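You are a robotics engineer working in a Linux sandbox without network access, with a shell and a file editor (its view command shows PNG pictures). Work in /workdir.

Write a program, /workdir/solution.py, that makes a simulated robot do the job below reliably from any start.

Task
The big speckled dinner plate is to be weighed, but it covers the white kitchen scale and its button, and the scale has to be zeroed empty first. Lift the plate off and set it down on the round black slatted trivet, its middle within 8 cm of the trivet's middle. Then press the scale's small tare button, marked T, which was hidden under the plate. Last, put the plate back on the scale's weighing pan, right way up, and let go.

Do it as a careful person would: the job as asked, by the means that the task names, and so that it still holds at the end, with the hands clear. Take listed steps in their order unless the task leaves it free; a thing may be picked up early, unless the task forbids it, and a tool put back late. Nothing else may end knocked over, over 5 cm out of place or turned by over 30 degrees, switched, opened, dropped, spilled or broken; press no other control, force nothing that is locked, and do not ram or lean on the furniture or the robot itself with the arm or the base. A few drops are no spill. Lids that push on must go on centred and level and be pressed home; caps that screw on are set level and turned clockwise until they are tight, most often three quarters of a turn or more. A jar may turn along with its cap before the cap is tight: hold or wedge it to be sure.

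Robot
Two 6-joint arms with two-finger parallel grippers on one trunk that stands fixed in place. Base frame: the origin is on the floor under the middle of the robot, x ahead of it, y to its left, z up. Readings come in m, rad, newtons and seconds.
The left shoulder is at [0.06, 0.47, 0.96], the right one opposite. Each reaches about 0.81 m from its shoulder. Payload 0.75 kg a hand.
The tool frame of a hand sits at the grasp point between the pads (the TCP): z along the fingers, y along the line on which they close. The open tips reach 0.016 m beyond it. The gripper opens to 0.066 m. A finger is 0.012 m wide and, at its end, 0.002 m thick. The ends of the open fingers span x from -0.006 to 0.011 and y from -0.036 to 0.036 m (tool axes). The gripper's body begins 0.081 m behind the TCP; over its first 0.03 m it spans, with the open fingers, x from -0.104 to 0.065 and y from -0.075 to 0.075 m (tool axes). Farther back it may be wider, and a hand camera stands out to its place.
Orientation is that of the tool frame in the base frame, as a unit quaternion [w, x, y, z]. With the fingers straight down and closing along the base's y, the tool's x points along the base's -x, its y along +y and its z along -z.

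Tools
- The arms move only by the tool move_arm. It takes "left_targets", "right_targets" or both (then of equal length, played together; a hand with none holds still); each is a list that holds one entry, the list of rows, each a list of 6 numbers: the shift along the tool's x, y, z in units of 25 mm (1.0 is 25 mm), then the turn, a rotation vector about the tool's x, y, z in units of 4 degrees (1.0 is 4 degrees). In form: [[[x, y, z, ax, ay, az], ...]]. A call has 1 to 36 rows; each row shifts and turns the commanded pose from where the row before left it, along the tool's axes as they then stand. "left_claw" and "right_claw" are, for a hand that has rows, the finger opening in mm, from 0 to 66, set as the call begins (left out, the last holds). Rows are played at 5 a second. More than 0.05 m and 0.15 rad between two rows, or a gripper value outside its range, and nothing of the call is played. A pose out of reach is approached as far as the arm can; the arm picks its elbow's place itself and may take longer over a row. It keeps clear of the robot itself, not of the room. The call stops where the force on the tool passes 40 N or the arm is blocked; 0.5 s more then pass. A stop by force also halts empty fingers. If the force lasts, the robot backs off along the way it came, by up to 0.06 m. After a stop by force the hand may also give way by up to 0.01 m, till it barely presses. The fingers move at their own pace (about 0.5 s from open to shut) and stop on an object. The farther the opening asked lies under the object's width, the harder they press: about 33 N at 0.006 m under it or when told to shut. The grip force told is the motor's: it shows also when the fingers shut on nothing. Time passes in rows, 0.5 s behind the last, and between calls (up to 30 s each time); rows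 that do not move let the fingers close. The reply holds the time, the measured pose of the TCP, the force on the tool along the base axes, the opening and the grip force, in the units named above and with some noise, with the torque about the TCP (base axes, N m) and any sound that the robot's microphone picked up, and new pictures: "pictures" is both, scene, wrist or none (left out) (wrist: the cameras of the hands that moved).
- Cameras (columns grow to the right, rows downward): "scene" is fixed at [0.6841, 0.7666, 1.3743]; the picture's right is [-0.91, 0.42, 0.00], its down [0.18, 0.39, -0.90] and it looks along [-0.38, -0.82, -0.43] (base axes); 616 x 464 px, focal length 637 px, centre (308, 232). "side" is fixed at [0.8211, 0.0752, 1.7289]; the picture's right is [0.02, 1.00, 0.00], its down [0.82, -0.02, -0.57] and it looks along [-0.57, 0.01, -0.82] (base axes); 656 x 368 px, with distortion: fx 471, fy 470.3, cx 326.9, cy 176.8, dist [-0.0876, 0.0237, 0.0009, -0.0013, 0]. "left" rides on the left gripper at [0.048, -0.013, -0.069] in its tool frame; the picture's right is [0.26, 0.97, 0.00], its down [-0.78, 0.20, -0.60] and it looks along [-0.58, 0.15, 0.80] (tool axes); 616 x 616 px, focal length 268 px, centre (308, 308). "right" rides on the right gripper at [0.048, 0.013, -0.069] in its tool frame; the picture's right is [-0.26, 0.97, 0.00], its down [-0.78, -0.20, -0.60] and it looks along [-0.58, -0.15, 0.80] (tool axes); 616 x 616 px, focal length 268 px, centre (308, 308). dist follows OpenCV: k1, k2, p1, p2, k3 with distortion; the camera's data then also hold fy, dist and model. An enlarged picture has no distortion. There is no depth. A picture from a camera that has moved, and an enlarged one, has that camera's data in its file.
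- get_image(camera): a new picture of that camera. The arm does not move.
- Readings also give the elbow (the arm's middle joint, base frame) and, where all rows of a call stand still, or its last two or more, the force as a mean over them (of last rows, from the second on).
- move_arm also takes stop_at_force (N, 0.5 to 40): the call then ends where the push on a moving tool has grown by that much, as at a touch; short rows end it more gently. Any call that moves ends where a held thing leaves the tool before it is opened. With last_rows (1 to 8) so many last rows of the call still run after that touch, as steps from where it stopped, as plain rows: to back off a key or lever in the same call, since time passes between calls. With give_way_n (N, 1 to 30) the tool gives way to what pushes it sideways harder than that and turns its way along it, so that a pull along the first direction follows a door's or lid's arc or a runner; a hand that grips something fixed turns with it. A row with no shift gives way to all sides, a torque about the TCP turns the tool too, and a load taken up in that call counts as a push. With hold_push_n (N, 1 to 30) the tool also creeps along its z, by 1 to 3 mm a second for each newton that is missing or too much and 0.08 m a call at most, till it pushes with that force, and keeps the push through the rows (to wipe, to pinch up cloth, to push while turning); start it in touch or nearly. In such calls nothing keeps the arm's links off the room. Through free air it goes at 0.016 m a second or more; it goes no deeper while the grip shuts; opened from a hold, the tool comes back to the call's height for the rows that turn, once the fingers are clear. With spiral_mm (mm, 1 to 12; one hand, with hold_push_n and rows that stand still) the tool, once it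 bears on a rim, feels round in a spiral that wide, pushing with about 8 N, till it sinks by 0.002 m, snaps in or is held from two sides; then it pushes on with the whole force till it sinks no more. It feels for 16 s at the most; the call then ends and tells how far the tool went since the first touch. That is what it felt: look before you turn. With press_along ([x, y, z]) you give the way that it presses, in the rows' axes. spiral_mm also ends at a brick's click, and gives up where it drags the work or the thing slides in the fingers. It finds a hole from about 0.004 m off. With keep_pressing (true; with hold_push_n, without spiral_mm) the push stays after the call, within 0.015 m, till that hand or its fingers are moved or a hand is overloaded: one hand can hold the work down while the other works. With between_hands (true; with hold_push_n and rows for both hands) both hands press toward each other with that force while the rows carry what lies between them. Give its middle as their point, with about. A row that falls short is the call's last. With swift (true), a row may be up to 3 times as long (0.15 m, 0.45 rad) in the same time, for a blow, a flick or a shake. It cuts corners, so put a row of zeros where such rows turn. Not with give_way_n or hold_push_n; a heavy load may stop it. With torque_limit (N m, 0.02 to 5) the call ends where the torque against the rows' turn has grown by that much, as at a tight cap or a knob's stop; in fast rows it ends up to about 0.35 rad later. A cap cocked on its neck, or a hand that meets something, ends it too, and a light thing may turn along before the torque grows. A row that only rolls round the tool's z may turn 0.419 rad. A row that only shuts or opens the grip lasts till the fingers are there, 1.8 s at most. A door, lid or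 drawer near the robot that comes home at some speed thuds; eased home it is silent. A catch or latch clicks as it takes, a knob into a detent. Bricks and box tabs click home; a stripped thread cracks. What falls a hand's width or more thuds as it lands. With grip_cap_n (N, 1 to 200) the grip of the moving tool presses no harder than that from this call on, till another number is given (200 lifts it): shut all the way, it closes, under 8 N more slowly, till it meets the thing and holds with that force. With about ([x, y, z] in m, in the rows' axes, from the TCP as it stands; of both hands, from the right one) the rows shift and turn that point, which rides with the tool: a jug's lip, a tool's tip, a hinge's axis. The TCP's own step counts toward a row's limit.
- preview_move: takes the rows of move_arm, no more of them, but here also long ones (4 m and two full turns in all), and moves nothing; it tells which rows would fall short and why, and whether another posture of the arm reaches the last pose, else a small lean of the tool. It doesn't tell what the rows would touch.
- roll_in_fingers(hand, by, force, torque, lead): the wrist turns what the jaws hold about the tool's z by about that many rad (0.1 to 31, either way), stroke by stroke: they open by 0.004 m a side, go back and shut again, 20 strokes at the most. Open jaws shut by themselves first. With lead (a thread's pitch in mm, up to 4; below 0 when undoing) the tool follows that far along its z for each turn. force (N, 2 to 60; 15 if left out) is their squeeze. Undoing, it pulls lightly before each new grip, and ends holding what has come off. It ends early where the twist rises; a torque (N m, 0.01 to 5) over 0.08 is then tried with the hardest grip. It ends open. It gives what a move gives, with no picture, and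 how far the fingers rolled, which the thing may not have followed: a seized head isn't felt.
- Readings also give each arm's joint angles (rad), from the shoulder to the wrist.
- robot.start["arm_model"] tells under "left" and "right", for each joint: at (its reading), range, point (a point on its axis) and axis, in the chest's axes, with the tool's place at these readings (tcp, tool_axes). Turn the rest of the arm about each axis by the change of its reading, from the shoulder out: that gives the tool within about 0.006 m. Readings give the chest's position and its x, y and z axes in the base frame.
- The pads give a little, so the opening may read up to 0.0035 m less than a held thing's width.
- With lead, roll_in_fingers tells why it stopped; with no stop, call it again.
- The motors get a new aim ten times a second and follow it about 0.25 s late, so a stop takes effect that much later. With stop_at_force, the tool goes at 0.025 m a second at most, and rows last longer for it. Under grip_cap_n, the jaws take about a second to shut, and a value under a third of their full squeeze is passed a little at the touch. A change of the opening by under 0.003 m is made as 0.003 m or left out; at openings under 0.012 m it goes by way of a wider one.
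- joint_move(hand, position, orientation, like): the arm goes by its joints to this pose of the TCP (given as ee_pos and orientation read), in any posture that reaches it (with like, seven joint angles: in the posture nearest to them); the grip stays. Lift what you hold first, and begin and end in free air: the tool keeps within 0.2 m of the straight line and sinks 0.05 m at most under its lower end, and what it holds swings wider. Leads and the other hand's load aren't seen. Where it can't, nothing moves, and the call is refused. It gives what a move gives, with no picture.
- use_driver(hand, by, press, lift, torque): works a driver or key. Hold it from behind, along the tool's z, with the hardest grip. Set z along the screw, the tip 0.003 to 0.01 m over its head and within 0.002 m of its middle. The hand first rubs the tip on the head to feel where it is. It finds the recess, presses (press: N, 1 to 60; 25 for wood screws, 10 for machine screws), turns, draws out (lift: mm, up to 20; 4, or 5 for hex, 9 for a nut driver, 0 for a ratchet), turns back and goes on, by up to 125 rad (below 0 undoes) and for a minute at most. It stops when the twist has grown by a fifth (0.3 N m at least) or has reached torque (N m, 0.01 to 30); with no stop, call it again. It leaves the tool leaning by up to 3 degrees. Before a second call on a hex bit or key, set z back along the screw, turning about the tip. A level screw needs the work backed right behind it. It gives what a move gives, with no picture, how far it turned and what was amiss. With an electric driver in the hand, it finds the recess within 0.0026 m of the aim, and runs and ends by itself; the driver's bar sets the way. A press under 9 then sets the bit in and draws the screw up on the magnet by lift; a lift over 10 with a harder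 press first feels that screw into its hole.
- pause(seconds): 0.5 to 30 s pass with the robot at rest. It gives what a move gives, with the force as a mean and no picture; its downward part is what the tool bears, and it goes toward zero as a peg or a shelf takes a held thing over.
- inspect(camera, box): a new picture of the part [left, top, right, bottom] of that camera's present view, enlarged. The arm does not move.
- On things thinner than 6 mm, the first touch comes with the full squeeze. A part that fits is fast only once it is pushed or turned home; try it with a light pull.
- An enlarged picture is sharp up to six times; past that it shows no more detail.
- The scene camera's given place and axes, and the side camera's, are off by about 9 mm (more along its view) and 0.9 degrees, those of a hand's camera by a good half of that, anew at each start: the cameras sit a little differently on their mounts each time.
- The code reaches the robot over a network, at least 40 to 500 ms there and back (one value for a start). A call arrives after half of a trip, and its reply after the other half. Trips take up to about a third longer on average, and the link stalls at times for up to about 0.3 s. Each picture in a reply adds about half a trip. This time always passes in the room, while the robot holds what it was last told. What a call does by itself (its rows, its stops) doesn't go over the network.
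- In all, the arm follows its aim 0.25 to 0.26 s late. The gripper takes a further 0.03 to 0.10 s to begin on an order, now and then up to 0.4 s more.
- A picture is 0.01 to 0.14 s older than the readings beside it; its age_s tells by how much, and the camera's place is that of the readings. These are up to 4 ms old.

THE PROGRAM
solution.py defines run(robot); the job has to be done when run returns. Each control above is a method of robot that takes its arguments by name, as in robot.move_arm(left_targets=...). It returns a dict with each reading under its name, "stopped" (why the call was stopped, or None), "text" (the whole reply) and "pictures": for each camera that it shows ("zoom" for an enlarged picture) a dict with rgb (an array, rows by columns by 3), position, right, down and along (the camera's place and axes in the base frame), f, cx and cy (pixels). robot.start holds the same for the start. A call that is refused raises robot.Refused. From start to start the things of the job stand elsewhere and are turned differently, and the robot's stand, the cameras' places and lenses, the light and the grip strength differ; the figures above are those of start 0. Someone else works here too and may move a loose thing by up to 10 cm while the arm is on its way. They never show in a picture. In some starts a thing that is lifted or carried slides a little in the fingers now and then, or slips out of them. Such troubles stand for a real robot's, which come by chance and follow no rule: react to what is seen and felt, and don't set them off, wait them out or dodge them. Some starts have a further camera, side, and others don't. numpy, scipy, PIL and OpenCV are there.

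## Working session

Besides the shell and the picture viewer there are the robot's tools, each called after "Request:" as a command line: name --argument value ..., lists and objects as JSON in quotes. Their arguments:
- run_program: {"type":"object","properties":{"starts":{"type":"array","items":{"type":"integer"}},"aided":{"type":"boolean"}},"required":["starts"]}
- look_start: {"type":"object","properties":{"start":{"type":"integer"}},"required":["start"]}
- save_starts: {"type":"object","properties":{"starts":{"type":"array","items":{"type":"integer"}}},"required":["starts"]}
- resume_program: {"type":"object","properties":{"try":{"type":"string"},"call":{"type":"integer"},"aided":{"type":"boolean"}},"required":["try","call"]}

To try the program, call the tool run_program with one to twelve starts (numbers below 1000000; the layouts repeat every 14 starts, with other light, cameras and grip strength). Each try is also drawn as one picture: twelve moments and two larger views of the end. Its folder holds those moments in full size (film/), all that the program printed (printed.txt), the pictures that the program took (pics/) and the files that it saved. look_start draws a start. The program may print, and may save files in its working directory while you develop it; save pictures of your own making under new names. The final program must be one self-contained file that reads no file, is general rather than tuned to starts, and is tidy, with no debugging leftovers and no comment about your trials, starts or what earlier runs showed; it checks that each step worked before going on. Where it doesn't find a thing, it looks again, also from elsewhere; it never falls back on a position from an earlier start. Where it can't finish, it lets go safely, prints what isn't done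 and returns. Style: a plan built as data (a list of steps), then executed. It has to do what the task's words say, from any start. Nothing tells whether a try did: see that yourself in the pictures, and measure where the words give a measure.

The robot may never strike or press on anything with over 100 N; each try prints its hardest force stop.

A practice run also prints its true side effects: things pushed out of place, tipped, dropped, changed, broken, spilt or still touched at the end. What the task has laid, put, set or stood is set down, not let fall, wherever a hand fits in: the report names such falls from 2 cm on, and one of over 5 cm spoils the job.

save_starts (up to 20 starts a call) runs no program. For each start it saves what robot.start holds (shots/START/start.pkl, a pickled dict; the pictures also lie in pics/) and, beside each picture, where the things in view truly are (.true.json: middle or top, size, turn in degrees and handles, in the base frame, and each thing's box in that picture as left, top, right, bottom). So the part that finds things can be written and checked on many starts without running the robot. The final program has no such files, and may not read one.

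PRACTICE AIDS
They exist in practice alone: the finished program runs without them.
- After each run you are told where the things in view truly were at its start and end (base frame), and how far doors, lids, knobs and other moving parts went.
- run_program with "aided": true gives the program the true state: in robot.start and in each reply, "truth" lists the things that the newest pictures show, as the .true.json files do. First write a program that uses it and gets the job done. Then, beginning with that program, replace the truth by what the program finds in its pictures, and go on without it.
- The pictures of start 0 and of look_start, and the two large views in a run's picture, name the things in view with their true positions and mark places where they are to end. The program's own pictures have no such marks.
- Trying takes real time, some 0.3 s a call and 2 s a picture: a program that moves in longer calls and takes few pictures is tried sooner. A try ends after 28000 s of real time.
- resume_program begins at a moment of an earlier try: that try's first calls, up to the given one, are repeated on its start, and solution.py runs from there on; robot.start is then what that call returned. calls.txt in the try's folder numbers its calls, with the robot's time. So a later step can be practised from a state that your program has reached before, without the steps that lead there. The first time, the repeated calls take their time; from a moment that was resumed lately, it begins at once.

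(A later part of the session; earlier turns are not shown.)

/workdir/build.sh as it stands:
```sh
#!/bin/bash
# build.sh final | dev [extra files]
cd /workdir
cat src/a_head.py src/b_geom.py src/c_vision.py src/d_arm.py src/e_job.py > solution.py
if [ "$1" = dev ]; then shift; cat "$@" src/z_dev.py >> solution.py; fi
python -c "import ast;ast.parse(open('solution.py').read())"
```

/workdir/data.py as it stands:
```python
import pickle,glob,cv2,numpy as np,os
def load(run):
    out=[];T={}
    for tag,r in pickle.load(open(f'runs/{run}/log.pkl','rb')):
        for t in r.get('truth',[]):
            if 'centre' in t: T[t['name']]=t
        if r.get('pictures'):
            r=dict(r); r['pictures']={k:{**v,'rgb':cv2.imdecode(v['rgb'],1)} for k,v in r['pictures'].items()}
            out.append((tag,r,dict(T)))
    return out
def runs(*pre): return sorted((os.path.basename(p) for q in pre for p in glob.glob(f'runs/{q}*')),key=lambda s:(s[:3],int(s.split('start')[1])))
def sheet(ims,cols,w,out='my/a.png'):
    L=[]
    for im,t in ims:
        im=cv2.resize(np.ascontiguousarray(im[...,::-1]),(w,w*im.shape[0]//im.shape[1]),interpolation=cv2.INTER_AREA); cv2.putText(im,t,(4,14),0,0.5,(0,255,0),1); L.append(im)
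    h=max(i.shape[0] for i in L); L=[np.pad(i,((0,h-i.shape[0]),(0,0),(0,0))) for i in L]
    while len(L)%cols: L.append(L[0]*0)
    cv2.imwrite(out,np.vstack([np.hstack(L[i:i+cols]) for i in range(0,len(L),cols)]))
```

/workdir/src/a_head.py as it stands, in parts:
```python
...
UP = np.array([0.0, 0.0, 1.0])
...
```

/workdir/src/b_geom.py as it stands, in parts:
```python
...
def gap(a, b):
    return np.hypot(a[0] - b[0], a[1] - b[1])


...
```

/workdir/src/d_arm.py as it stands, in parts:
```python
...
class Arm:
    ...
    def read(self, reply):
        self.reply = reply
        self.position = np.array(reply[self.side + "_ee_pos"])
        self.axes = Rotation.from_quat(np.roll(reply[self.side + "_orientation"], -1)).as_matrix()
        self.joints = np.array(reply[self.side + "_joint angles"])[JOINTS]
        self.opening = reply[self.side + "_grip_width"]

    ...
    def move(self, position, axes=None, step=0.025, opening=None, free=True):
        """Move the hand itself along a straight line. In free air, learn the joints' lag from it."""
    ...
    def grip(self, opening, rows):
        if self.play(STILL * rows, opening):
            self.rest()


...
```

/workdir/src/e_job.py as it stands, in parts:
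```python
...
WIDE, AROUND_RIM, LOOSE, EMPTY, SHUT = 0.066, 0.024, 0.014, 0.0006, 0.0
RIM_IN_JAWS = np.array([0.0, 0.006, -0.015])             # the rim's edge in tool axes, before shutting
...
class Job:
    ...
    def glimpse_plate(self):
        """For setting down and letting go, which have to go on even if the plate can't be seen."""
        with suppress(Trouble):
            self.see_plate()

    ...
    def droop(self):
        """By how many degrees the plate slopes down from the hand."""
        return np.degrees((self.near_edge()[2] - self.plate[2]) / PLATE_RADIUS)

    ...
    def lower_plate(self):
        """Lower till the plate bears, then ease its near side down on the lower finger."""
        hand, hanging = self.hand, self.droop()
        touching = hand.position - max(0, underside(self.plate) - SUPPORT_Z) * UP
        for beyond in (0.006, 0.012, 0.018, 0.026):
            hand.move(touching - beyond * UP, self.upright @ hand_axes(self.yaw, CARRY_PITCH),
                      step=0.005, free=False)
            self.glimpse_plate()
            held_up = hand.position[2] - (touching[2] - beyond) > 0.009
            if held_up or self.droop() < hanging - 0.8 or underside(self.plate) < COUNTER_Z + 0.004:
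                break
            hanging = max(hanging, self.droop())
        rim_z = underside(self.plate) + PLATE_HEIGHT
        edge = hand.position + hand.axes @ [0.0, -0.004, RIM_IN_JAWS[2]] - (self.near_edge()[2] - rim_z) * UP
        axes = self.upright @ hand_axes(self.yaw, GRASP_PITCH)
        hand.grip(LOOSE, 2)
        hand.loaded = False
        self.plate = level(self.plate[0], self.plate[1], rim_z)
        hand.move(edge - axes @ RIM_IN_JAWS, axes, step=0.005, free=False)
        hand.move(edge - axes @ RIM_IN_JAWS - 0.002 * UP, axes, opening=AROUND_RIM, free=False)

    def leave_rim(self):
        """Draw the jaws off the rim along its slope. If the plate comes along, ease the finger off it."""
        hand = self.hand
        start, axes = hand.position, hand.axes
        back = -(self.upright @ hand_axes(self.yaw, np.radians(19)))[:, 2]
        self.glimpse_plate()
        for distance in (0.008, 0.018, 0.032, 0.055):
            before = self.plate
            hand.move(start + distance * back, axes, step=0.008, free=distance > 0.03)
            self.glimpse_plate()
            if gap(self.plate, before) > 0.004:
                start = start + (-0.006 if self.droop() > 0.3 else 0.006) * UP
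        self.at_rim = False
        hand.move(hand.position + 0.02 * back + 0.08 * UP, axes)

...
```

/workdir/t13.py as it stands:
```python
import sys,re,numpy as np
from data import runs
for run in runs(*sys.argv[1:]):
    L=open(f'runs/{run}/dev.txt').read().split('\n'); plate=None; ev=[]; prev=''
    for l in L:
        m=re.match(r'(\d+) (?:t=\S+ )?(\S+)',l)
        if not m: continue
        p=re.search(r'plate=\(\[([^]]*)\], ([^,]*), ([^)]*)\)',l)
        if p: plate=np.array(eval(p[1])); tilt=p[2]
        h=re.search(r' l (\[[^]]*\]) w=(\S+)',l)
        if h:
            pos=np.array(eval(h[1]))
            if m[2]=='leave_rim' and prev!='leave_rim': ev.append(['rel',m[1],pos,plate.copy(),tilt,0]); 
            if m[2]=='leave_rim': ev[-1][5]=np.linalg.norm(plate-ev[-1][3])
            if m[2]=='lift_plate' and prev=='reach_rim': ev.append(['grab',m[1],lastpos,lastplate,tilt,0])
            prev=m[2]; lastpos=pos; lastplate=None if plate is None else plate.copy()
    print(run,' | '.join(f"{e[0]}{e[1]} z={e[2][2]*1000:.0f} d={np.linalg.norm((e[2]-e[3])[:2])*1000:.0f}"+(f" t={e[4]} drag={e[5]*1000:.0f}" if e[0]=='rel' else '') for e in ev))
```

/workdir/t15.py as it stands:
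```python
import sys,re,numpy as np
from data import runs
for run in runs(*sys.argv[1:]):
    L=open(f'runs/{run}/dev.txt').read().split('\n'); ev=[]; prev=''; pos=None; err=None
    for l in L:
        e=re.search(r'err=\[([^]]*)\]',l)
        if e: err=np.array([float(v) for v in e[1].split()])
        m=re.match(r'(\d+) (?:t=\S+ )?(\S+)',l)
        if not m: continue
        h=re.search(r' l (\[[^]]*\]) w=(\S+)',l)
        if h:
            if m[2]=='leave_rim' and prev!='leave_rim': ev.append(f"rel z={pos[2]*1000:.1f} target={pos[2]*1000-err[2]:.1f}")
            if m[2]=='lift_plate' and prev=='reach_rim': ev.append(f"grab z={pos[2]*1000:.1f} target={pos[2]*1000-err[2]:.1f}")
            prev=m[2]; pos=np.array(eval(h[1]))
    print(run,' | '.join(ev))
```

Request:
run_program --starts '[2001,2010,2002,2012]' --aided true

```text
start 2001: the program ran to its end; ended at 118 s after 123 calls; force stops 0; side effects: none; picture: runs/020_start2001/film.png
truly, at the start (base frame, m): dinner plate middle [0.449, 0.205, 0.939], turned -90.0 degrees; trivet top [0.429, -0.111, 0.928], turned -174.0 degrees; kitchen scale tare button middle [0.385, 0.15, 0.929], slid to -0.0 (shut 0.0, open 0.002); kitchen scale pan top [0.489, 0.205, 0.928], turned -90.0 degrees; kitchen scale middle [0.471, 0.205, 0.919], turned -90.0 degrees; trivet middle [0.429, -0.111, 0.919], turned -174.0 degrees; chilli seed bowl middle [0.64, -0.5, 0.929], turned -90.0 degrees; front left burner knob middle [0.522, -0.772, 0.954], turned to 0.0 degrees (shut 0.0, open 170.0); serving plate middle [0.68, 0.275, 0.92], turned -90.0 degrees; sauce bowl middle [0.665, 0.035, 0.944], turned -90.0 degrees; tablespoon middle [0.625, -0.335, 0.919], turned 82.0 degrees
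truly, at the end (base frame, m): dinner plate middle [0.484, 0.202, 0.939], turned -85.0 degrees; trivet top [0.429, -0.111, 0.928], turned -174.0 degrees; kitchen scale tare button middle [0.385, 0.15, 0.929], slid to -0.0 (shut 0.0, open 0.002); kitchen scale pan top [0.489, 0.205, 0.928], turned -90.0 degrees; kitchen scale middle [0.471, 0.205, 0.919], turned -90.0 degrees; trivet middle [0.429, -0.111, 0.919], turned -174.0 degrees; serving plate middle [0.68, 0.275, 0.92], turned -90.0 degrees; sauce bowl middle [0.665, 0.035, 0.944], turned -90.0 degrees; tablespoon middle [0.625, -0.335, 0.919], turned 82.0 degrees
truly, parts that move: kitchen scale tare button slides from 0 (shut) to 2 (open) mm: -0 at the start, -0 to 2 on the way, -0 at the end; front left burner knob turns from 0 (shut) to 170 (open) degrees: 0 at the start, 0 to 0 on the way, 0 at the end; right pan cupboard door turns from 0 (shut) to 108 (open) degrees: 0 at the start, 0 to 0 on the way, 0 at the end; top drawer unit drawer slides from 0 (shut) to 475 (open) mm: 0 at the start, 0 to 0 on the way, 0 at the end; second drawer unit drawer slides from 0 (shut) to 475 (open) mm: 0 at the start, 0 to 0 on the way, 0 at the end
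Done: the plate is back on the zeroed scale.

start 2010: the program ran to its end; ended at 118 s after 120 calls; force stops 0; side effects: none; picture: runs/020_start2010/film.png
truly, at the start (base frame, m): dinner plate middle [0.449, 0.205, 0.939], turned -90.0 degrees; trivet top [0.456, -0.066, 0.928], turned -100.0 degrees; kitchen scale pan top [0.489, 0.205, 0.928], turned -90.0 degrees; kitchen scale middle [0.471, 0.205, 0.919], turned -90.0 degrees; trivet middle [0.456, -0.066, 0.919], turned -100.0 degrees; serving plate middle [0.68, 0.275, 0.92], turned -90.0 degrees; sauce bowl middle [0.665, 0.035, 0.944], turned -90.0 degrees; teaspoon middle [0.69, 0.445, 0.917], turned -10.0 degrees; garlic bulb middle [0.65, 0.585, 0.947], turned -70.0 degrees
truly, at the end (base frame, m): dinner plate middle [0.484, 0.201, 0.939], turned -93.0 degrees; trivet top [0.456, -0.066, 0.928], turned -100.0 degrees; kitchen scale tare button middle [0.385, 0.15, 0.929], slid to -0.0 (shut 0.0, open 0.002); kitchen scale pan top [0.489, 0.205, 0.928], turned -90.0 degrees; kitchen scale middle [0.471, 0.205, 0.919], turned -90.0 degrees; trivet middle [0.456, -0.066, 0.919], turned -100.0 degrees; serving plate middle [0.68, 0.275, 0.92], turned -90.0 degrees; sauce bowl middle [0.665, 0.035, 0.944], turned -90.0 degrees; tablespoon middle [0.625, -0.335, 0.919], turned 82.0 degrees
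truly, parts that move: kitchen scale tare button slides from 0 (shut) to 2 (open) mm: -0 at the start, -0 to 2 on the way, -0 at the end; right pan cupboard door turns from 0 (shut) to 108 (open) degrees: 0 at the start, 0 to 0 on the way, 0 at the end; top drawer unit drawer slides from 0 (shut) to 475 (open) mm: 0 at the start, 0 to 0 on the way, 0 at the end; second drawer unit drawer slides from 0 (shut) to 475 (open) mm: 0 at the start, 0 to 0 on the way, 0 at the end
Done: the plate is back on the zeroed scale.

start 2002: the program ran to its end; ended at 122 s after 126 calls; force stops 0; side effects: none; picture: runs/020_start2002/film.png
truly, at the start (base frame, m): dinner plate middle [0.449, 0.255, 0.939], turned -90.0 degrees; trivet top [0.446, -0.076, 0.928], turned -36.0 degrees; kitchen scale pan top [0.489, 0.255, 0.928], turned -90.0 degrees; trivet middle [0.446, -0.076, 0.919], turned -36.0 degrees; kitchen scale middle [0.471, 0.255, 0.919], turned -90.0 degrees; serving plate middle [0.68, 0.325, 0.92], turned -90.0 degrees; sauce bowl middle [0.665, 0.085, 0.944], turned -90.0 degrees; tablespoon middle [0.625, -0.285, 0.919], turned 82.0 degrees
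truly, at the end (base frame, m): dinner plate middle [0.482, 0.253, 0.939], turned -77.0 degrees; trivet top [0.446, -0.076, 0.928], turned -36.0 degrees; kitchen scale tare button middle [0.385, 0.2, 0.929], slid to -0.0 (shut 0.0, open 0.002); kitchen scale pan top [0.489, 0.255, 0.928], turned -90.0 degrees; kitchen scale middle [0.471, 0.255, 0.919], turned -90.0 degrees; trivet middle [0.446, -0.076, 0.919], turned -36.0 degrees; serving plate middle [0.68, 0.325, 0.92], turned -90.0 degrees; sauce bowl middle [0.665, 0.085, 0.944], turned -90.0 degrees; tablespoon middle [0.625, -0.285, 0.919], turned 82.0 degrees
truly, parts that move: kitchen scale tare button slides from 0 (shut) to 2 (open) mm: -0 at the start, -0 to 2 on the way, -0 at the end; right pan cupboard door turns from 0 (shut) to 108 (open) degrees: 0 at the start, 0 to 0 on the way, 0 at the end; top drawer unit drawer slides from 0 (shut) to 475 (open) mm: 0 at the start, 0 to 0 on the way, 0 at the end; second drawer unit drawer slides from 0 (shut) to 475 (open) mm: 0 at the start, 0 to 0 on the way, 0 at the end
Done: the plate is back on the zeroed scale.

start 2012: the program ran to its end; ended at 116 s after 122 calls; force stops 0; side effects: none; picture: runs/020_start2012/film.png
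truly, at the start (base frame, m): dinner plate middle [0.399, 0.205, 0.939], turned -90.0 degrees; trivet top [0.343, -0.052, 0.928], turned -93.0 degrees; kitchen scale tare button middle [0.335, 0.15, 0.929], slid to -0.0 (shut 0.0, open 0.002); kitchen scale pan top [0.439, 0.205, 0.928], turned -90.0 degrees; trivet middle [0.343, -0.052, 0.919], turned -93.0 degrees; kitchen scale middle [0.421, 0.205, 0.919], turned -90.0 degrees; serving plate middle [0.63, 0.275, 0.92], turned -90.0 degrees; sauce bowl middle [0.615, 0.035, 0.944], turned -90.0 degrees; teaspoon middle [0.64, 0.445, 0.917], turned -10.0 degrees; tablespoon middle [0.575, -0.335, 0.919], turned 82.0 degrees
truly, at the end (base frame, m): dinner plate middle [0.435, 0.205, 0.939], turned -79.0 degrees; trivet top [0.343, -0.052, 0.928], turned -94.0 degrees; kitchen scale tare button middle [0.335, 0.15, 0.929], slid to -0.0 (shut 0.0, open 0.002); kitchen scale pan top [0.439, 0.205, 0.928], turned -90.0 degrees; kitchen scale middle [0.421, 0.205, 0.919], turned -90.0 degrees; trivet middle [0.343, -0.052, 0.919], turned -94.0 degrees; serving plate middle [0.63, 0.275, 0.92], turned -90.0 degrees; tablespoon middle [0.575, -0.335, 0.919], turned 82.0 degrees; sauce bowl middle [0.615, 0.035, 0.944], turned -90.0 degrees
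truly, parts that move: kitchen scale tare button slides from 0 (shut) to 2 (open) mm: -0 at the start, -0 to 2 on the way, -0 at the end; right pan cupboard door turns from 0 (shut) to 108 (open) degrees: 0 at the start, 0 to 0 on the way, 0 at the end; top drawer unit drawer slides from 0 (shut) to 475 (open) mm: 0 at the start, 0 to 0 on the way, 0 at the end
Done: the plate is back on the zeroed scale.
```

```bash
cd /workdir && for s in 2001 2010 2002 2012; do echo $s; grep -E "EDGE|expected edge" runs/020_start$s/dev.txt | tr -s ' ' | tr '\n' ';'; echo; done; python t15.py 020; python t13.py 020; grep -n "_look PIC" runs/020_start2001/dev.txt | cut -c1-60
```

```text
2001
 EDGE0 in tool [ -1.0666 4.4102 -10.9784]; expected edge in tool [ 1.5657 13.7924 -12.9806]; EDGE in tool [ 1.6662 10.999 -6.4168]; EDGE0 in tool [ 3.4132 4.77 -14.9212]; expected edge in tool [ -0.031 9.8753 -17.9551];
2010
 EDGE0 in tool [ -3.0348 3.4798 -12.0288]; expected edge in tool [ -0.3643 8.543 -13.1866]; EDGE in tool [-2.2693 13.2931 -8.0251]; EDGE0 in tool [ -0.252 4.6657 -14.663 ]; expected edge in tool [ 3.0745 4.8275 -18.5785]; EDGE in tool [ 6.181 6.1086 -20.0945];
2002
 EDGE0 in tool [ 0.519 6.7317 -15.5133]; expected edge in tool [ -1.7948 16.4198 -14.3247]; EDGE in tool [-12.4769 11.6106 -8.6016]; EDGE0 in tool [ -0.1394 4.5975 -14.5152]; expected edge in tool [ 0.3443 8.7413 -15.8331]; EDGE in tool [ 3.0575 5.2891 -12.6454];
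2012
 EDGE0 in tool [ -0.9781 8.5852 -16.5279]; expected edge in tool [ 1.3368 12.9608 -12.8414]; EDGE in tool [-9.7819 3.9688 -9.0958]; EDGE0 in tool [ -0.708 7.2308 -14.7855]; expected edge in tool [ -0.099 12.1847 -18.1802];
020_start2001 
020_start2002 
020_start2010 
020_start2012 
020_start2001 
020_start2002 
020_start2010 
020_start2012 
44:25 _lift_look PIC left
88:47 _leave_look PIC left
159:85 _lift_look PIC left
203:110 _leave_look PIC left
```

```bash
cd /workdir && python - <<'EOF'
p='src/e_job.py'; s=open(p).read()
def rep(a,b):
    global s
    assert s.count(a)==1,(s.count(a),a)
    s=s.replace(a,b)
rep('''        hand.move(edge - axes @ RIM_IN_JAWS, axes, step=0.005, free=False)
        hand.move(edge - axes @ RIM_IN_JAWS - 0.002 * UP, axes, opening=AROUND_RIM, free=False)
''','''        hand.move(edge - axes @ RIM_IN_JAWS, axes, step=0.005, free=False)
        hand.grip(AROUND_RIM, 2)
        hand.move(edge - axes @ RIM_IN_JAWS - 0.003 * UP, axes, step=0.005, free=False)
''')
rep('''        self.glimpse_plate()
        for distance in (0.008, 0.018, 0.032, 0.055):
            before = self.plate
''','''        self.glimpse_plate()
        raised = min(self.droop() + 0.2, 0.7)
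        for distance in (0.008, 0.018, 0.032, 0.055):
            before = self.plate
''')
rep('''            if gap(self.plate, before) > 0.004:
                start = start + (-0.006 if self.droop() > 0.3 else 0.006) * UP
''','''            if gap(self.plate, before) > 0.0025:
                start = start + (-0.005 if self.droop() > raised else 0.005) * UP
''')
open(p,'w').write(s)
EOF
./build.sh dev
```

```text
(no output)
```

Request:
run_program --starts '[2001,2010,2013,2014,2015,2016,2017,2018,2019,2020,2021,2022]' --aided true

```text
start 2001: the program ran to its end; ended at 117 s after 119 calls; force stops 0; side effects: none; picture: runs/021_start2001/film.png
truly, at the start (base frame, m): dinner plate middle [0.449, 0.205, 0.939], turned -90.0 degrees; trivet top [0.429, -0.111, 0.928], turned -174.0 degrees; kitchen scale tare button middle [0.385, 0.15, 0.929], slid to -0.0 (shut 0.0, open 0.002); kitchen scale pan top [0.489, 0.205, 0.928], turned -90.0 degrees; kitchen scale middle [0.471, 0.205, 0.919], turned -90.0 degrees; trivet middle [0.429, -0.111, 0.919], turned -174.0 degrees; chilli seed bowl middle [0.64, -0.5, 0.929], turned -90.0 degrees; front left burner knob middle [0.522, -0.772, 0.954], turned to 0.0 degrees (shut 0.0, open 170.0); serving plate middle [0.68, 0.275, 0.92], turned -90.0 degrees; sauce bowl middle [0.665, 0.035, 0.944], turned -90.0 degrees; tablespoon middle [0.625, -0.335, 0.919], turned 82.0 degrees
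truly, at the end (base frame, m): dinner plate middle [0.484, 0.199, 0.939], turned -83.0 degrees; trivet top [0.429, -0.111, 0.928], turned -174.0 degrees; kitchen scale tare button middle [0.387, 0.149, 0.929], slid to -0.0 (shut 0.0, open 0.002); kitchen scale pan top [0.491, 0.205, 0.928], turned -90.0 degrees; kitchen scale middle [0.473, 0.205, 0.919], turned -90.0 degrees; trivet middle [0.429, -0.111, 0.919], turned -174.0 degrees; serving plate middle [0.68, 0.275, 0.92], turned -90.0 degrees; sauce bowl middle [0.665, 0.035, 0.944], turned -90.0 degrees; tablespoon middle [0.625, -0.335, 0.919], turned 82.0 degrees
truly, parts that move: kitchen scale tare button slides from 0 (shut) to 2 (open) mm: -0 at the start, -0 to 2 on the way, -0 at the end; front left burner knob turns from 0 (shut) to 170 (open) degrees: 0 at the start, 0 to 0 on the way, 0 at the end; right pan cupboard door turns from 0 (shut) to 108 (open) degrees: 0 at the start, 0 to 0 on the way, 0 at the end; top drawer unit drawer slides from 0 (shut) to 475 (open) mm: 0 at the start, 0 to 0 on the way, 0 at the end; second drawer unit drawer slides from 0 (shut) to 475 (open) mm: 0 at the start, 0 to 0 on the way, 0 at the end
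Done: the plate is back on the zeroed scale.

start 2010: the program ran to its end; ended at 119 s after 116 calls; force stops 0; side effects: none; picture: runs/021_start2010/film.png
truly, at the start (base frame, m): dinner plate middle [0.449, 0.205, 0.939], turned -90.0 degrees; trivet top [0.456, -0.066, 0.928], turned -100.0 degrees; kitchen scale pan top [0.489, 0.205, 0.928], turned -90.0 degrees; kitchen scale middle [0.471, 0.205, 0.919], turned -90.0 degrees; trivet middle [0.456, -0.066, 0.919], turned -100.0 degrees; serving plate middle [0.68, 0.275, 0.92], turned -90.0 degrees; sauce bowl middle [0.665, 0.035, 0.944], turned -90.0 degrees; teaspoon middle [0.69, 0.445, 0.917], turned -10.0 degrees; garlic bulb middle [0.65, 0.585, 0.947], turned -70.0 degrees
truly, at the end (base frame, m): dinner plate middle [0.484, 0.204, 0.939], turned -94.0 degrees; trivet top [0.456, -0.066, 0.928], turned -100.0 degrees; kitchen scale tare button middle [0.386, 0.15, 0.929], slid to -0.0 (shut 0.0, open 0.002); kitchen scale pan top [0.49, 0.205, 0.928], turned -90.0 degrees; kitchen scale middle [0.472, 0.205, 0.919], turned -90.0 degrees; trivet middle [0.456, -0.066, 0.919], turned -100.0 degrees; serving plate middle [0.68, 0.275, 0.92], turned -90.0 degrees; sauce bowl middle [0.665, 0.035, 0.944], turned -90.0 degrees; tablespoon middle [0.625, -0.335, 0.919], turned 82.0 degrees
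truly, parts that move: kitchen scale tare button slides from 0 (shut) to 2 (open) mm: -0 at the start, -0 to 2 on the way, -0 at the end; right pan cupboard door turns from 0 (shut) to 108 (open) degrees: 0 at the start, 0 to 0 on the way, 0 at the end; top drawer unit drawer slides from 0 (shut) to 475 (open) mm: 0 at the start, 0 to 0 on the way, 0 at the end; second drawer unit drawer slides from 0 (shut) to 475 (open) mm: 0 at the start, 0 to 0 on the way, 0 at the end
Done: the plate is back on the zeroed scale.

start 2013: the program ran to its end; ended at 114 s after 113 calls; force stops 0; side effects: none; picture: runs/021_start2013/film.png
truly, at the start (base frame, m): dinner plate middle [0.449, 0.205, 0.939], turned -90.0 degrees; trivet top [0.424, -0.015, 0.928], turned 93.0 degrees; kitchen scale pan top [0.489, 0.205, 0.928], turned -90.0 degrees; kitchen scale middle [0.471, 0.205, 0.919], turned -90.0 degrees; trivet middle [0.424, -0.015, 0.919], turned 93.0 degrees; serving plate middle [0.68, 0.275, 0.92], turned -90.0 degrees; igniter button middle [0.54, -0.707, 0.951], slid to -0.0 (shut 0.0, open 0.006); chilli seed bowl middle [0.64, -0.5, 0.929], turned -90.0 degrees; sauce bowl middle [0.665, 0.035, 0.944], turned -90.0 degrees; tablespoon middle [0.625, -0.335, 0.919], turned 82.0 degrees
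truly, at the end (base frame, m): dinner plate middle [0.484, 0.207, 0.939], turned -90.0 degrees; trivet top [0.424, -0.015, 0.928], turned 93.0 degrees; kitchen scale tare button middle [0.385, 0.15, 0.929], slid to -0.0 (shut 0.0, open 0.002); kitchen scale pan top [0.489, 0.205, 0.928], turned -90.0 degrees; kitchen scale middle [0.471, 0.205, 0.919], turned -90.0 degrees; trivet middle [0.424, -0.015, 0.919], turned 93.0 degrees; serving plate middle [0.68, 0.275, 0.92], turned -90.0 degrees; sauce bowl middle [0.665, 0.035, 0.944], turned -90.0 degrees; tablespoon middle [0.625, -0.335, 0.919], turned 82.0 degrees
truly, parts that move: igniter button slides from 0 (shut) to 6 (open) mm: -0 at the start, -0 to -0 on the way, -0 at the end; kitchen scale tare button slides from 0 (shut) to 2 (open) mm: -0 at the start, -0 to 2 on the way, -0 at the end; right pan cupboard door turns from 0 (shut) to 108 (open) degrees: 0 at the start, 0 to 0 on the way, 0 at the end; top drawer unit drawer slides from 0 (shut) to 475 (open) mm: 0 at the start, 0 to 0 on the way, 0 at the end
Done: the plate is back on the zeroed scale.

start 2014: the program ran to its end; ended at 255 s after 266 calls; force stops 5, the hardest at 40 N; side effects: none; picture: runs/021_start2014/film.png
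truly, at the start (base frame, m): dinner plate middle [0.499, 0.205, 0.939], turned -90.0 degrees; trivet top [0.48, -0.214, 0.928], turned -70.0 degrees; kitchen scale pan top [0.539, 0.205, 0.928], turned -90.0 degrees; kitchen scale middle [0.521, 0.205, 0.919], turned -90.0 degrees; trivet middle [0.48, -0.214, 0.919], turned -70.0 degrees
truly, at the end (base frame, m): dinner plate middle [0.482, -0.203, 0.939], turned -120.0 degrees; trivet top [0.48, -0.214, 0.928], turned -70.0 degrees; kitchen scale tare button middle [0.435, 0.15, 0.929], slid to -0.0 (shut 0.0, open 0.002); kitchen scale pan top [0.539, 0.205, 0.928], turned -90.0 degrees; trivet middle [0.48, -0.214, 0.919], turned -70.0 degrees; kitchen scale middle [0.521, 0.205, 0.919], turned -90.0 degrees; tablespoon middle [0.675, -0.335, 0.919], turned 82.0 degrees; top drawer unit drawer middle [0.612, -0.265, 0.779], slid to 0.0 (shut 0.0, open 0.475); sauce bowl middle [0.715, 0.035, 0.944], turned -90.0 degrees
truly, parts that move: kitchen scale tare button slides from 0 (shut) to 2 (open) mm: -0 at the start, -0 to 2 on the way, -0 at the end; right pan cupboard door turns from 0 (shut) to 108 (open) degrees: 0 at the start, 0 to 0 on the way, 0 at the end; top drawer unit drawer slides from 0 (shut) to 475 (open) mm: 0 at the start, 0 to 0 on the way, 0 at the end; second drawer unit drawer slides from 0 (shut) to 475 (open) mm: 0 at the start, 0 to 0 on the way, 0 at the end
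While trying to put the plate back on the pan: the left arm stopped: stopped in row 3 (left hand): the force on the tool passed its limit at 40 N (the readings are from after the stop); the commanded pose is now the measured one
While trying to put the plate back on the pan: the plate is not at its place
While trying to put the plate back on the pan: the left arm stopped: stopped in row 7 (left hand): the force on the tool passed its limit at 40 N (the readings are from after the stop); the commanded pose is now the measured one
While trying to put the plate back on the pan: the plate is not at its place
While trying to put the plate back on the pan: the left arm stopped: stopped in row 7 (left hand): the force on the tool passed its limit at 40 N (the readings are from after the stop); the commanded pose is now the measured one
While trying to put the plate back on the pan: the plate is not at its place
While trying to put the plate back on the pan: the left arm stopped: stopped in row 7 (left hand): the force on the tool passed its limit at 40 N (the readings are from after the stop); the commanded pose is now the measured one
While trying to put the plate back on the pan: the plate is not at its place
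While trying to put the plate back on the pan: the left arm stopped: stopped in row 2 (left hand): the force on the tool passed its limit at 40 N (the readings are from after the stop); the commanded pose is now the measured one
While trying to put the plate back on the pan: the plate is not at its place
Not done: put the plate back on the pan

start 2015: the program ran to its end; ended at 134 s after 119 calls; force stops 0; side effects: none; picture: runs/021_start2015/film.png
truly, at the start (base frame, m): dinner plate middle [0.449, 0.205, 0.939], turned -90.0 degrees; trivet top [0.429, -0.111, 0.928], turned -174.0 degrees; kitchen scale pan top [0.489, 0.205, 0.928], turned -90.0 degrees; trivet middle [0.429, -0.111, 0.919], turned -174.0 degrees; kitchen scale middle [0.471, 0.205, 0.919], turned -90.0 degrees; serving plate middle [0.68, 0.275, 0.92], turned -90.0 degrees; sauce bowl middle [0.665, 0.035, 0.944], turned -90.0 degrees
truly, at the end (base frame, m): dinner plate middle [0.484, 0.203, 0.939], turned -85.0 degrees; trivet top [0.429, -0.111, 0.928], turned -174.0 degrees; kitchen scale tare button middle [0.385, 0.15, 0.929], slid to -0.0 (shut 0.0, open 0.002); kitchen scale pan top [0.489, 0.205, 0.928], turned -90.0 degrees; kitchen scale middle [0.471, 0.205, 0.919], turned -90.0 degrees; trivet middle [0.429, -0.111, 0.919], turned -174.0 degrees; serving plate middle [0.68, 0.275, 0.92], turned -90.0 degrees; sauce bowl middle [0.665, 0.035, 0.944], turned -90.0 degrees; tablespoon middle [0.625, -0.335, 0.919], turned 82.0 degrees
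truly, parts that move: kitchen scale tare button slides from 0 (shut) to 2 (open) mm: -0 at the start, -0 to 2 on the way, -0 at the end; right pan cupboard door turns from 0 (shut) to 108 (open) degrees: 0 at the start, 0 to 0 on the way, 0 at the end; top drawer unit drawer slides from 0 (shut) to 475 (open) mm: 0 at the start, 0 to 0 on the way, 0 at the end; second drawer unit drawer slides from 0 (shut) to 475 (open) mm: 0 at the start, 0 to 0 on the way, 0 at the end
Done: the plate is back on the zeroed scale.

start 2016: the program ran to its end; ended at 158 s after 123 calls; force stops 0; side effects: none; picture: runs/021_start2016/film.png
truly, at the start (base frame, m): dinner plate middle [0.449, 0.255, 0.939], turned -90.0 degrees; trivet top [0.446, -0.076, 0.928], turned -36.0 degrees; kitchen scale pan top [0.489, 0.255, 0.928], turned -90.0 degrees; kitchen scale middle [0.471, 0.255, 0.919], turned -90.0 degrees; igniter button middle [0.54, -0.657, 0.951], slid to -0.0 (shut 0.0, open 0.006); front left burner knob middle [0.522, -0.722, 0.954], turned to 0.0 degrees (shut 0.0, open 170.0); chilli seed bowl middle [0.64, -0.45, 0.929], turned -90.0 degrees; steel skimmer middle [0.608, -0.765, 1.103], turned -142.0 degrees
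truly, at the end (base frame, m): dinner plate middle [0.486, 0.254, 0.939], turned -84.0 degrees; trivet top [0.446, -0.076, 0.928], turned -36.0 degrees; kitchen scale tare button middle [0.385, 0.2, 0.929], slid to -0.0 (shut 0.0, open 0.002); kitchen scale pan top [0.489, 0.255, 0.928], turned -90.0 degrees; kitchen scale middle [0.471, 0.255, 0.919], turned -90.0 degrees; trivet middle [0.446, -0.076, 0.919], turned -36.0 degrees; serving plate middle [0.68, 0.325, 0.92], turned -90.0 degrees; sauce bowl middle [0.665, 0.085, 0.944], turned -90.0 degrees; tablespoon middle [0.625, -0.285, 0.919], turned 82.0 degrees
truly, parts that move: igniter button slides from 0 (shut) to 6 (open) mm: -0 at the start, -0 to -0 on the way, -0 at the end; front left burner knob turns from 0 (shut) to 170 (open) degrees: 0 at the start, 0 to 0 on the way, 0 at the end; kitchen scale tare button slides from 0 (shut) to 2 (open) mm: -0 at the start, -0 to 2 on the way, -0 at the end; right pan cupboard door turns from 0 (shut) to 108 (open) degrees: 0 at the start, 0 to 0 on the way, 0 at the end; top drawer unit drawer slides from 0 (shut) to 475 (open) mm: 0 at the start, 0 to 0 on the way, 0 at the end; second drawer unit drawer slides from 0 (shut) to 475 (open) mm: 0 at the start, 0 to 0 on the way, 0 at the end
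Done: the plate is back on the zeroed scale.

start 2017: the program ran to its end; ended at 171 s after 113 calls; force stops 0; side effects: none; picture: runs/021_start2017/film.png
truly, at the start (base frame, m): dinner plate middle [0.449, 0.205, 0.939], turned -90.0 degrees; trivet top [0.394, -0.056, 0.928], turned 11.0 degrees; kitchen scale pan top [0.489, 0.205, 0.928], turned -90.0 degrees; trivet middle [0.394, -0.056, 0.919], turned 11.0 degrees; kitchen scale middle [0.471, 0.205, 0.919], turned -90.0 degrees; sauce bowl middle [0.665, 0.035, 0.944], turned -90.0 degrees
truly, at the end (base frame, m): dinner plate middle [0.484, 0.201, 0.939], turned -85.0 degrees; trivet top [0.394, -0.056, 0.928], turned 11.0 degrees; kitchen scale tare button middle [0.385, 0.15, 0.929], slid to -0.0 (shut 0.0, open 0.002); kitchen scale pan top [0.489, 0.205, 0.928], turned -90.0 degrees; kitchen scale middle [0.471, 0.205, 0.919], turned -90.0 degrees; trivet middle [0.394, -0.056, 0.919], turned 11.0 degrees; serving plate middle [0.68, 0.275, 0.92], turned -90.0 degrees; sauce bowl middle [0.665, 0.035, 0.944], turned -90.0 degrees; tablespoon middle [0.625, -0.335, 0.919], turned 82.0 degrees
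truly, parts that move: kitchen scale tare button slides from 0 (shut) to 2 (open) mm: -0 at the start, -0 to 2 on the way, -0 at the end; right pan cupboard door turns from 0 (shut) to 108 (open) degrees: 0 at the start, 0 to 0 on the way, 0 at the end; top drawer unit drawer slides from 0 (shut) to 475 (open) mm: 0 at the start, 0 to 0 on the way, 0 at the end
Done: the plate is back on the zeroed scale.

start 2018: the program ran to its end; ended at 76 s after 81 calls; force stops 0; side effects: none; picture: runs/021_start2018/film.png
truly, at the start (base frame, m): dinner plate middle [0.449, 0.255, 0.939], turned -90.0 degrees; trivet top [0.409, -0.025, 0.928], turned -114.0 degrees; kitchen scale pan top [0.489, 0.255, 0.928], turned -90.0 degrees; kitchen scale middle [0.471, 0.255, 0.919], turned -90.0 degrees; igniter button middle [0.54, -0.657, 0.951], slid to -0.0 (shut 0.0, open 0.006); serving plate middle [0.68, 0.325, 0.92], turned -90.0 degrees; front left burner knob middle [0.522, -0.722, 0.954], turned to 0.0 degrees (shut 0.0, open 170.0); garlic bulb middle [0.65, 0.635, 0.947], turned -70.0 degrees; teaspoon middle [0.69, 0.495, 0.917], turned -10.0 degrees; chilli seed bowl middle [0.64, -0.45, 0.929], turned -90.0 degrees; steel skimmer middle [0.608, -0.765, 1.103], turned -142.0 degrees
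truly, at the end (base frame, m): dinner plate middle [0.419, -0.024, 0.939], turned -110.0 degrees; trivet top [0.409, -0.025, 0.928], turned -114.0 degrees; kitchen scale tare button middle [0.385, 0.2, 0.929], slid to -0.0 (shut 0.0, open 0.002); kitchen scale pan top [0.489, 0.255, 0.928], turned -90.0 degrees; kitchen scale middle [0.471, 0.255, 0.919], turned -90.0 degrees; trivet middle [0.409, -0.025, 0.919], turned -114.0 degrees; serving plate middle [0.68, 0.325, 0.92], turned -90.0 degrees; sauce bowl middle [0.665, 0.085, 0.944], turned -90.0 degrees; teaspoon middle [0.69, 0.495, 0.917], turned -10.0 degrees; tablespoon middle [0.625, -0.285, 0.919], turned 82.0 degrees
truly, parts that move: igniter button slides from 0 (shut) to 6 (open) mm: -0 at the start, -0 to -0 on the way, -0 at the end; front left burner knob turns from 0 (shut) to 170 (open) degrees: 0 at the start, 0 to 0 on the way, 0 at the end; kitchen scale tare button slides from 0 (shut) to 2 (open) mm: -0 at the start, -0 to -0 on the way, -0 at the end; right pan cupboard door turns from 0 (shut) to 108 (open) degrees: 0 at the start, 0 to 0 on the way, 0 at the end; top drawer unit drawer slides from 0 (shut) to 475 (open) mm: 0 at the start, 0 to 0 on the way, 0 at the end
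While trying to press the tare button: the hand does not see the bare scale
While trying to press the tare button: the button has not clicked
While trying to press the tare button: the hand does not see the bare scale
While trying to press the tare button: the button has not clicked
While trying to press the tare button: the hand does not see the bare scale
While trying to press the tare button: the button has not clicked
While trying to press the tare button: the hand does not see the bare scale
While trying to press the tare button: the button has not clicked
While trying to press the tare button: the hand does not see the bare scale
While trying to press the tare button: the button has not clicked
Not done: press the tare button; put the plate back on the pan

start 2019: the program ran to its end; ended at 115 s after 113 calls; force stops 0; side effects: none; picture: runs/021_start2019/film.png
truly, at the start (base frame, m): dinner plate middle [0.499, 0.155, 0.939], turned -90.0 degrees; trivet top [0.481, -0.085, 0.928], turned -122.0 degrees; kitchen scale pan top [0.539, 0.155, 0.928], turned -90.0 degrees; trivet middle [0.481, -0.085, 0.919], turned -122.0 degrees; kitchen scale middle [0.521, 0.155, 0.919], turned -90.0 degrees
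truly, at the end (base frame, m): dinner plate middle [0.533, 0.157, 0.939], turned -87.0 degrees; trivet top [0.481, -0.085, 0.928], turned -122.0 degrees; kitchen scale tare button middle [0.435, 0.1, 0.929], slid to -0.0 (shut 0.0, open 0.002); kitchen scale pan top [0.539, 0.155, 0.928], turned -90.0 degrees; kitchen scale middle [0.521, 0.155, 0.919], turned -90.0 degrees; trivet middle [0.481, -0.085, 0.919], turned -122.0 degrees; serving plate middle [0.73, 0.225, 0.92], turned -90.0 degrees; sauce bowl middle [0.715, -0.015, 0.944], turned -90.0 degrees
truly, parts that move: kitchen scale tare button slides from 0 (shut) to 2 (open) mm: -0 at the start, -0 to 2 on the way, -0 at the end; right pan cupboard door turns from 0 (shut) to 108 (open) degrees: 0 at the start, 0 to 0 on the way, 0 at the end; top drawer unit drawer slides from 0 (shut) to 475 (open) mm: 0 at the start, 0 to 0 on the way, 0 at the end
Done: the plate is back on the zeroed scale.

start 2020: the program ran to its end; ended at 158 s after 113 calls; force stops 0; side effects: none; picture: runs/021_start2020/film.png
truly, at the start (base frame, m): dinner plate middle [0.399, 0.255, 0.939], turned -90.0 degrees; trivet top [0.356, 0.033, 0.928], turned 63.0 degrees; kitchen scale tare button middle [0.335, 0.2, 0.929], slid to -0.0 (shut 0.0, open 0.002); kitchen scale pan top [0.439, 0.255, 0.928], turned -90.0 degrees; kitchen scale middle [0.421, 0.255, 0.919], turned -90.0 degrees; igniter button middle [0.49, -0.657, 0.951], slid to -0.0 (shut 0.0, open 0.006); front left burner knob middle [0.472, -0.722, 0.954], turned to 0.0 degrees (shut 0.0, open 170.0); chilli seed bowl middle [0.59, -0.45, 0.929], turned -90.0 degrees; serving plate middle [0.63, 0.325, 0.92], turned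 -90.0 degrees; steel skimmer middle [0.558, -0.765, 1.103], turned -142.0 degrees; trivet middle [0.356, 0.033, 0.919], turned 63.0 degrees; steel kadai middle [0.622, -0.71, 1.076], turned -89.0 degrees; teaspoon middle [0.64, 0.495, 0.917], turned -10.0 degrees; garlic bulb middle [0.6, 0.635, 0.947], turned -70.0 degrees; tablespoon middle [0.575, -0.285, 0.919], turned 82.0 degrees; large burner head middle [0.622, -0.71, 1.008], turned -15.0 degrees
truly, at the end (base frame, m): dinner plate middle [0.433, 0.257, 0.939], turned -89.0 degrees; trivet top [0.356, 0.033, 0.928], turned 63.0 degrees; kitchen scale tare button middle [0.335, 0.2, 0.929], slid to -0.0 (shut 0.0, open 0.002); kitchen scale pan top [0.439, 0.255, 0.928], turned -90.0 degrees; kitchen scale middle [0.421, 0.255, 0.919], turned -90.0 degrees; trivet middle [0.356, 0.033, 0.919], turned 63.0 degrees; serving plate middle [0.63, 0.325, 0.92], turned -90.0 degrees; tablespoon middle [0.575, -0.285, 0.919], turned 82.0 degrees; sauce bowl middle [0.615, 0.085, 0.944], turned -90.0 degrees
truly, parts that move: kitchen scale tare button slides from 0 (shut) to 2 (open) mm: -0 at the start, -0 to 2 on the way, -0 at the end; igniter button slides from 0 (shut) to 6 (open) mm: -0 at the start, -0 to -0 on the way, -0 at the end; front left burner knob turns from 0 (shut) to 170 (open) degrees: 0 at the start, 0 to 0 on the way, 0 at the end; right pan cupboard door turns from 0 (shut) to 108 (open) degrees: 0 at the start, 0 to 0 on the way, 0 at the end; top drawer unit drawer slides from 0 (shut) to 475 (open) mm: 0 at the start, 0 to 0 on the way, 0 at the end
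Done: the plate is back on the zeroed scale.

start 2021: the program ran to its end; ended at 137 s after 113 calls; force stops 0; side effects: none; picture: runs/021_start2021/film.png
truly, at the start (base frame, m): dinner plate middle [0.399, 0.205, 0.939], turned -90.0 degrees; trivet top [0.39, 0.004, 0.928], turned -87.0 degrees; kitchen scale tare button middle [0.335, 0.15, 0.929], slid to -0.0 (shut 0.0, open 0.002); kitchen scale pan top [0.439, 0.205, 0.928], turned -90.0 degrees; trivet middle [0.39, 0.004, 0.919], turned -87.0 degrees; kitchen scale middle [0.421, 0.205, 0.919], turned -90.0 degrees; serving plate middle [0.63, 0.275, 0.92], turned -90.0 degrees; sauce bowl middle [0.615, 0.035, 0.944], turned -90.0 degrees; teaspoon middle [0.64, 0.445, 0.917], turned -10.0 degrees; garlic bulb middle [0.6, 0.585, 0.947], turned -70.0 degrees; tablespoon middle [0.575, -0.335, 0.919], turned 82.0 degrees
truly, at the end (base frame, m): dinner plate middle [0.437, 0.204, 0.939], turned -85.0 degrees; trivet top [0.39, 0.004, 0.928], turned -87.0 degrees; kitchen scale tare button middle [0.336, 0.15, 0.929], slid to -0.0 (shut 0.0, open 0.002); kitchen scale pan top [0.439, 0.205, 0.928], turned -90.0 degrees; kitchen scale middle [0.421, 0.205, 0.919], turned -90.0 degrees; trivet middle [0.39, 0.004, 0.919], turned -87.0 degrees; serving plate middle [0.63, 0.275, 0.92], turned -90.0 degrees; sauce bowl middle [0.615, 0.035, 0.944], turned -90.0 degrees; tablespoon middle [0.575, -0.335, 0.919], turned 82.0 degrees
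truly, parts that move: kitchen scale tare button slides from 0 (shut) to 2 (open) mm: -0 at the start, -0 to 2 on the way, -0 at the end; right pan cupboard door turns from 0 (shut) to 108 (open) degrees: 0 at the start, 0 to 0 on the way, 0 at the end; top drawer unit drawer slides from 0 (shut) to 475 (open) mm: 0 at the start, 0 to 0 on the way, 0 at the end
Done: the plate is back on the zeroed scale.

start 2022: the program ran to its end; ended at 127 s after 116 calls; force stops 0; side effects: none; picture: runs/021_start2022/film.png
truly, at the start (base frame, m): dinner plate middle [0.399, 0.055, 0.939], turned -90.0 degrees; trivet top [0.395, -0.168, 0.928], turned 14.0 degrees; kitchen scale pan top [0.439, 0.055, 0.928], turned -90.0 degrees; trivet middle [0.395, -0.168, 0.919], turned 14.0 degrees; kitchen scale middle [0.421, 0.055, 0.919], turned -90.0 degrees; sauce bowl middle [0.615, -0.115, 0.944], turned -90.0 degrees; serving plate middle [0.63, 0.125, 0.92], turned -90.0 degrees; tablespoon middle [0.575, -0.485, 0.919], turned 82.0 degrees; fried fish piece middle [0.691, -0.305, 0.928], turned -179.0 degrees; top drawer unit drawer middle [0.512, -0.415, 0.779], slid to 0.0 (shut 0.0, open 0.475)
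truly, at the end (base frame, m): dinner plate middle [0.435, 0.058, 0.939], turned -88.0 degrees; trivet top [0.395, -0.168, 0.928], turned 14.0 degrees; kitchen scale tare button middle [0.335, 0.0, 0.929], slid to -0.0 (shut 0.0, open 0.002); kitchen scale pan top [0.439, 0.055, 0.928], turned -90.0 degrees; kitchen scale middle [0.421, 0.055, 0.919], turned -90.0 degrees; trivet middle [0.395, -0.168, 0.919], turned 14.0 degrees; serving plate middle [0.63, 0.125, 0.92], turned -90.0 degrees; sauce bowl middle [0.615, -0.115, 0.944], turned -90.0 degrees; teaspoon middle [0.64, 0.295, 0.917], turned -10.0 degrees
truly, parts that move: top drawer unit drawer slides from 0 (shut) to 475 (open) mm: 0 at the start, 0 to 0 on the way, 0 at the end; right pan cupboard door turns from 0 (shut) to 108 (open) degrees: 0 at the start, 0 to 0 on the way, 0 at the end; kitchen scale tare button slides from 0 (shut) to 2 (open) mm: -0 at the start, -0 to 2 on the way, -0 at the end
Done: the plate is back on the zeroed scale.
```

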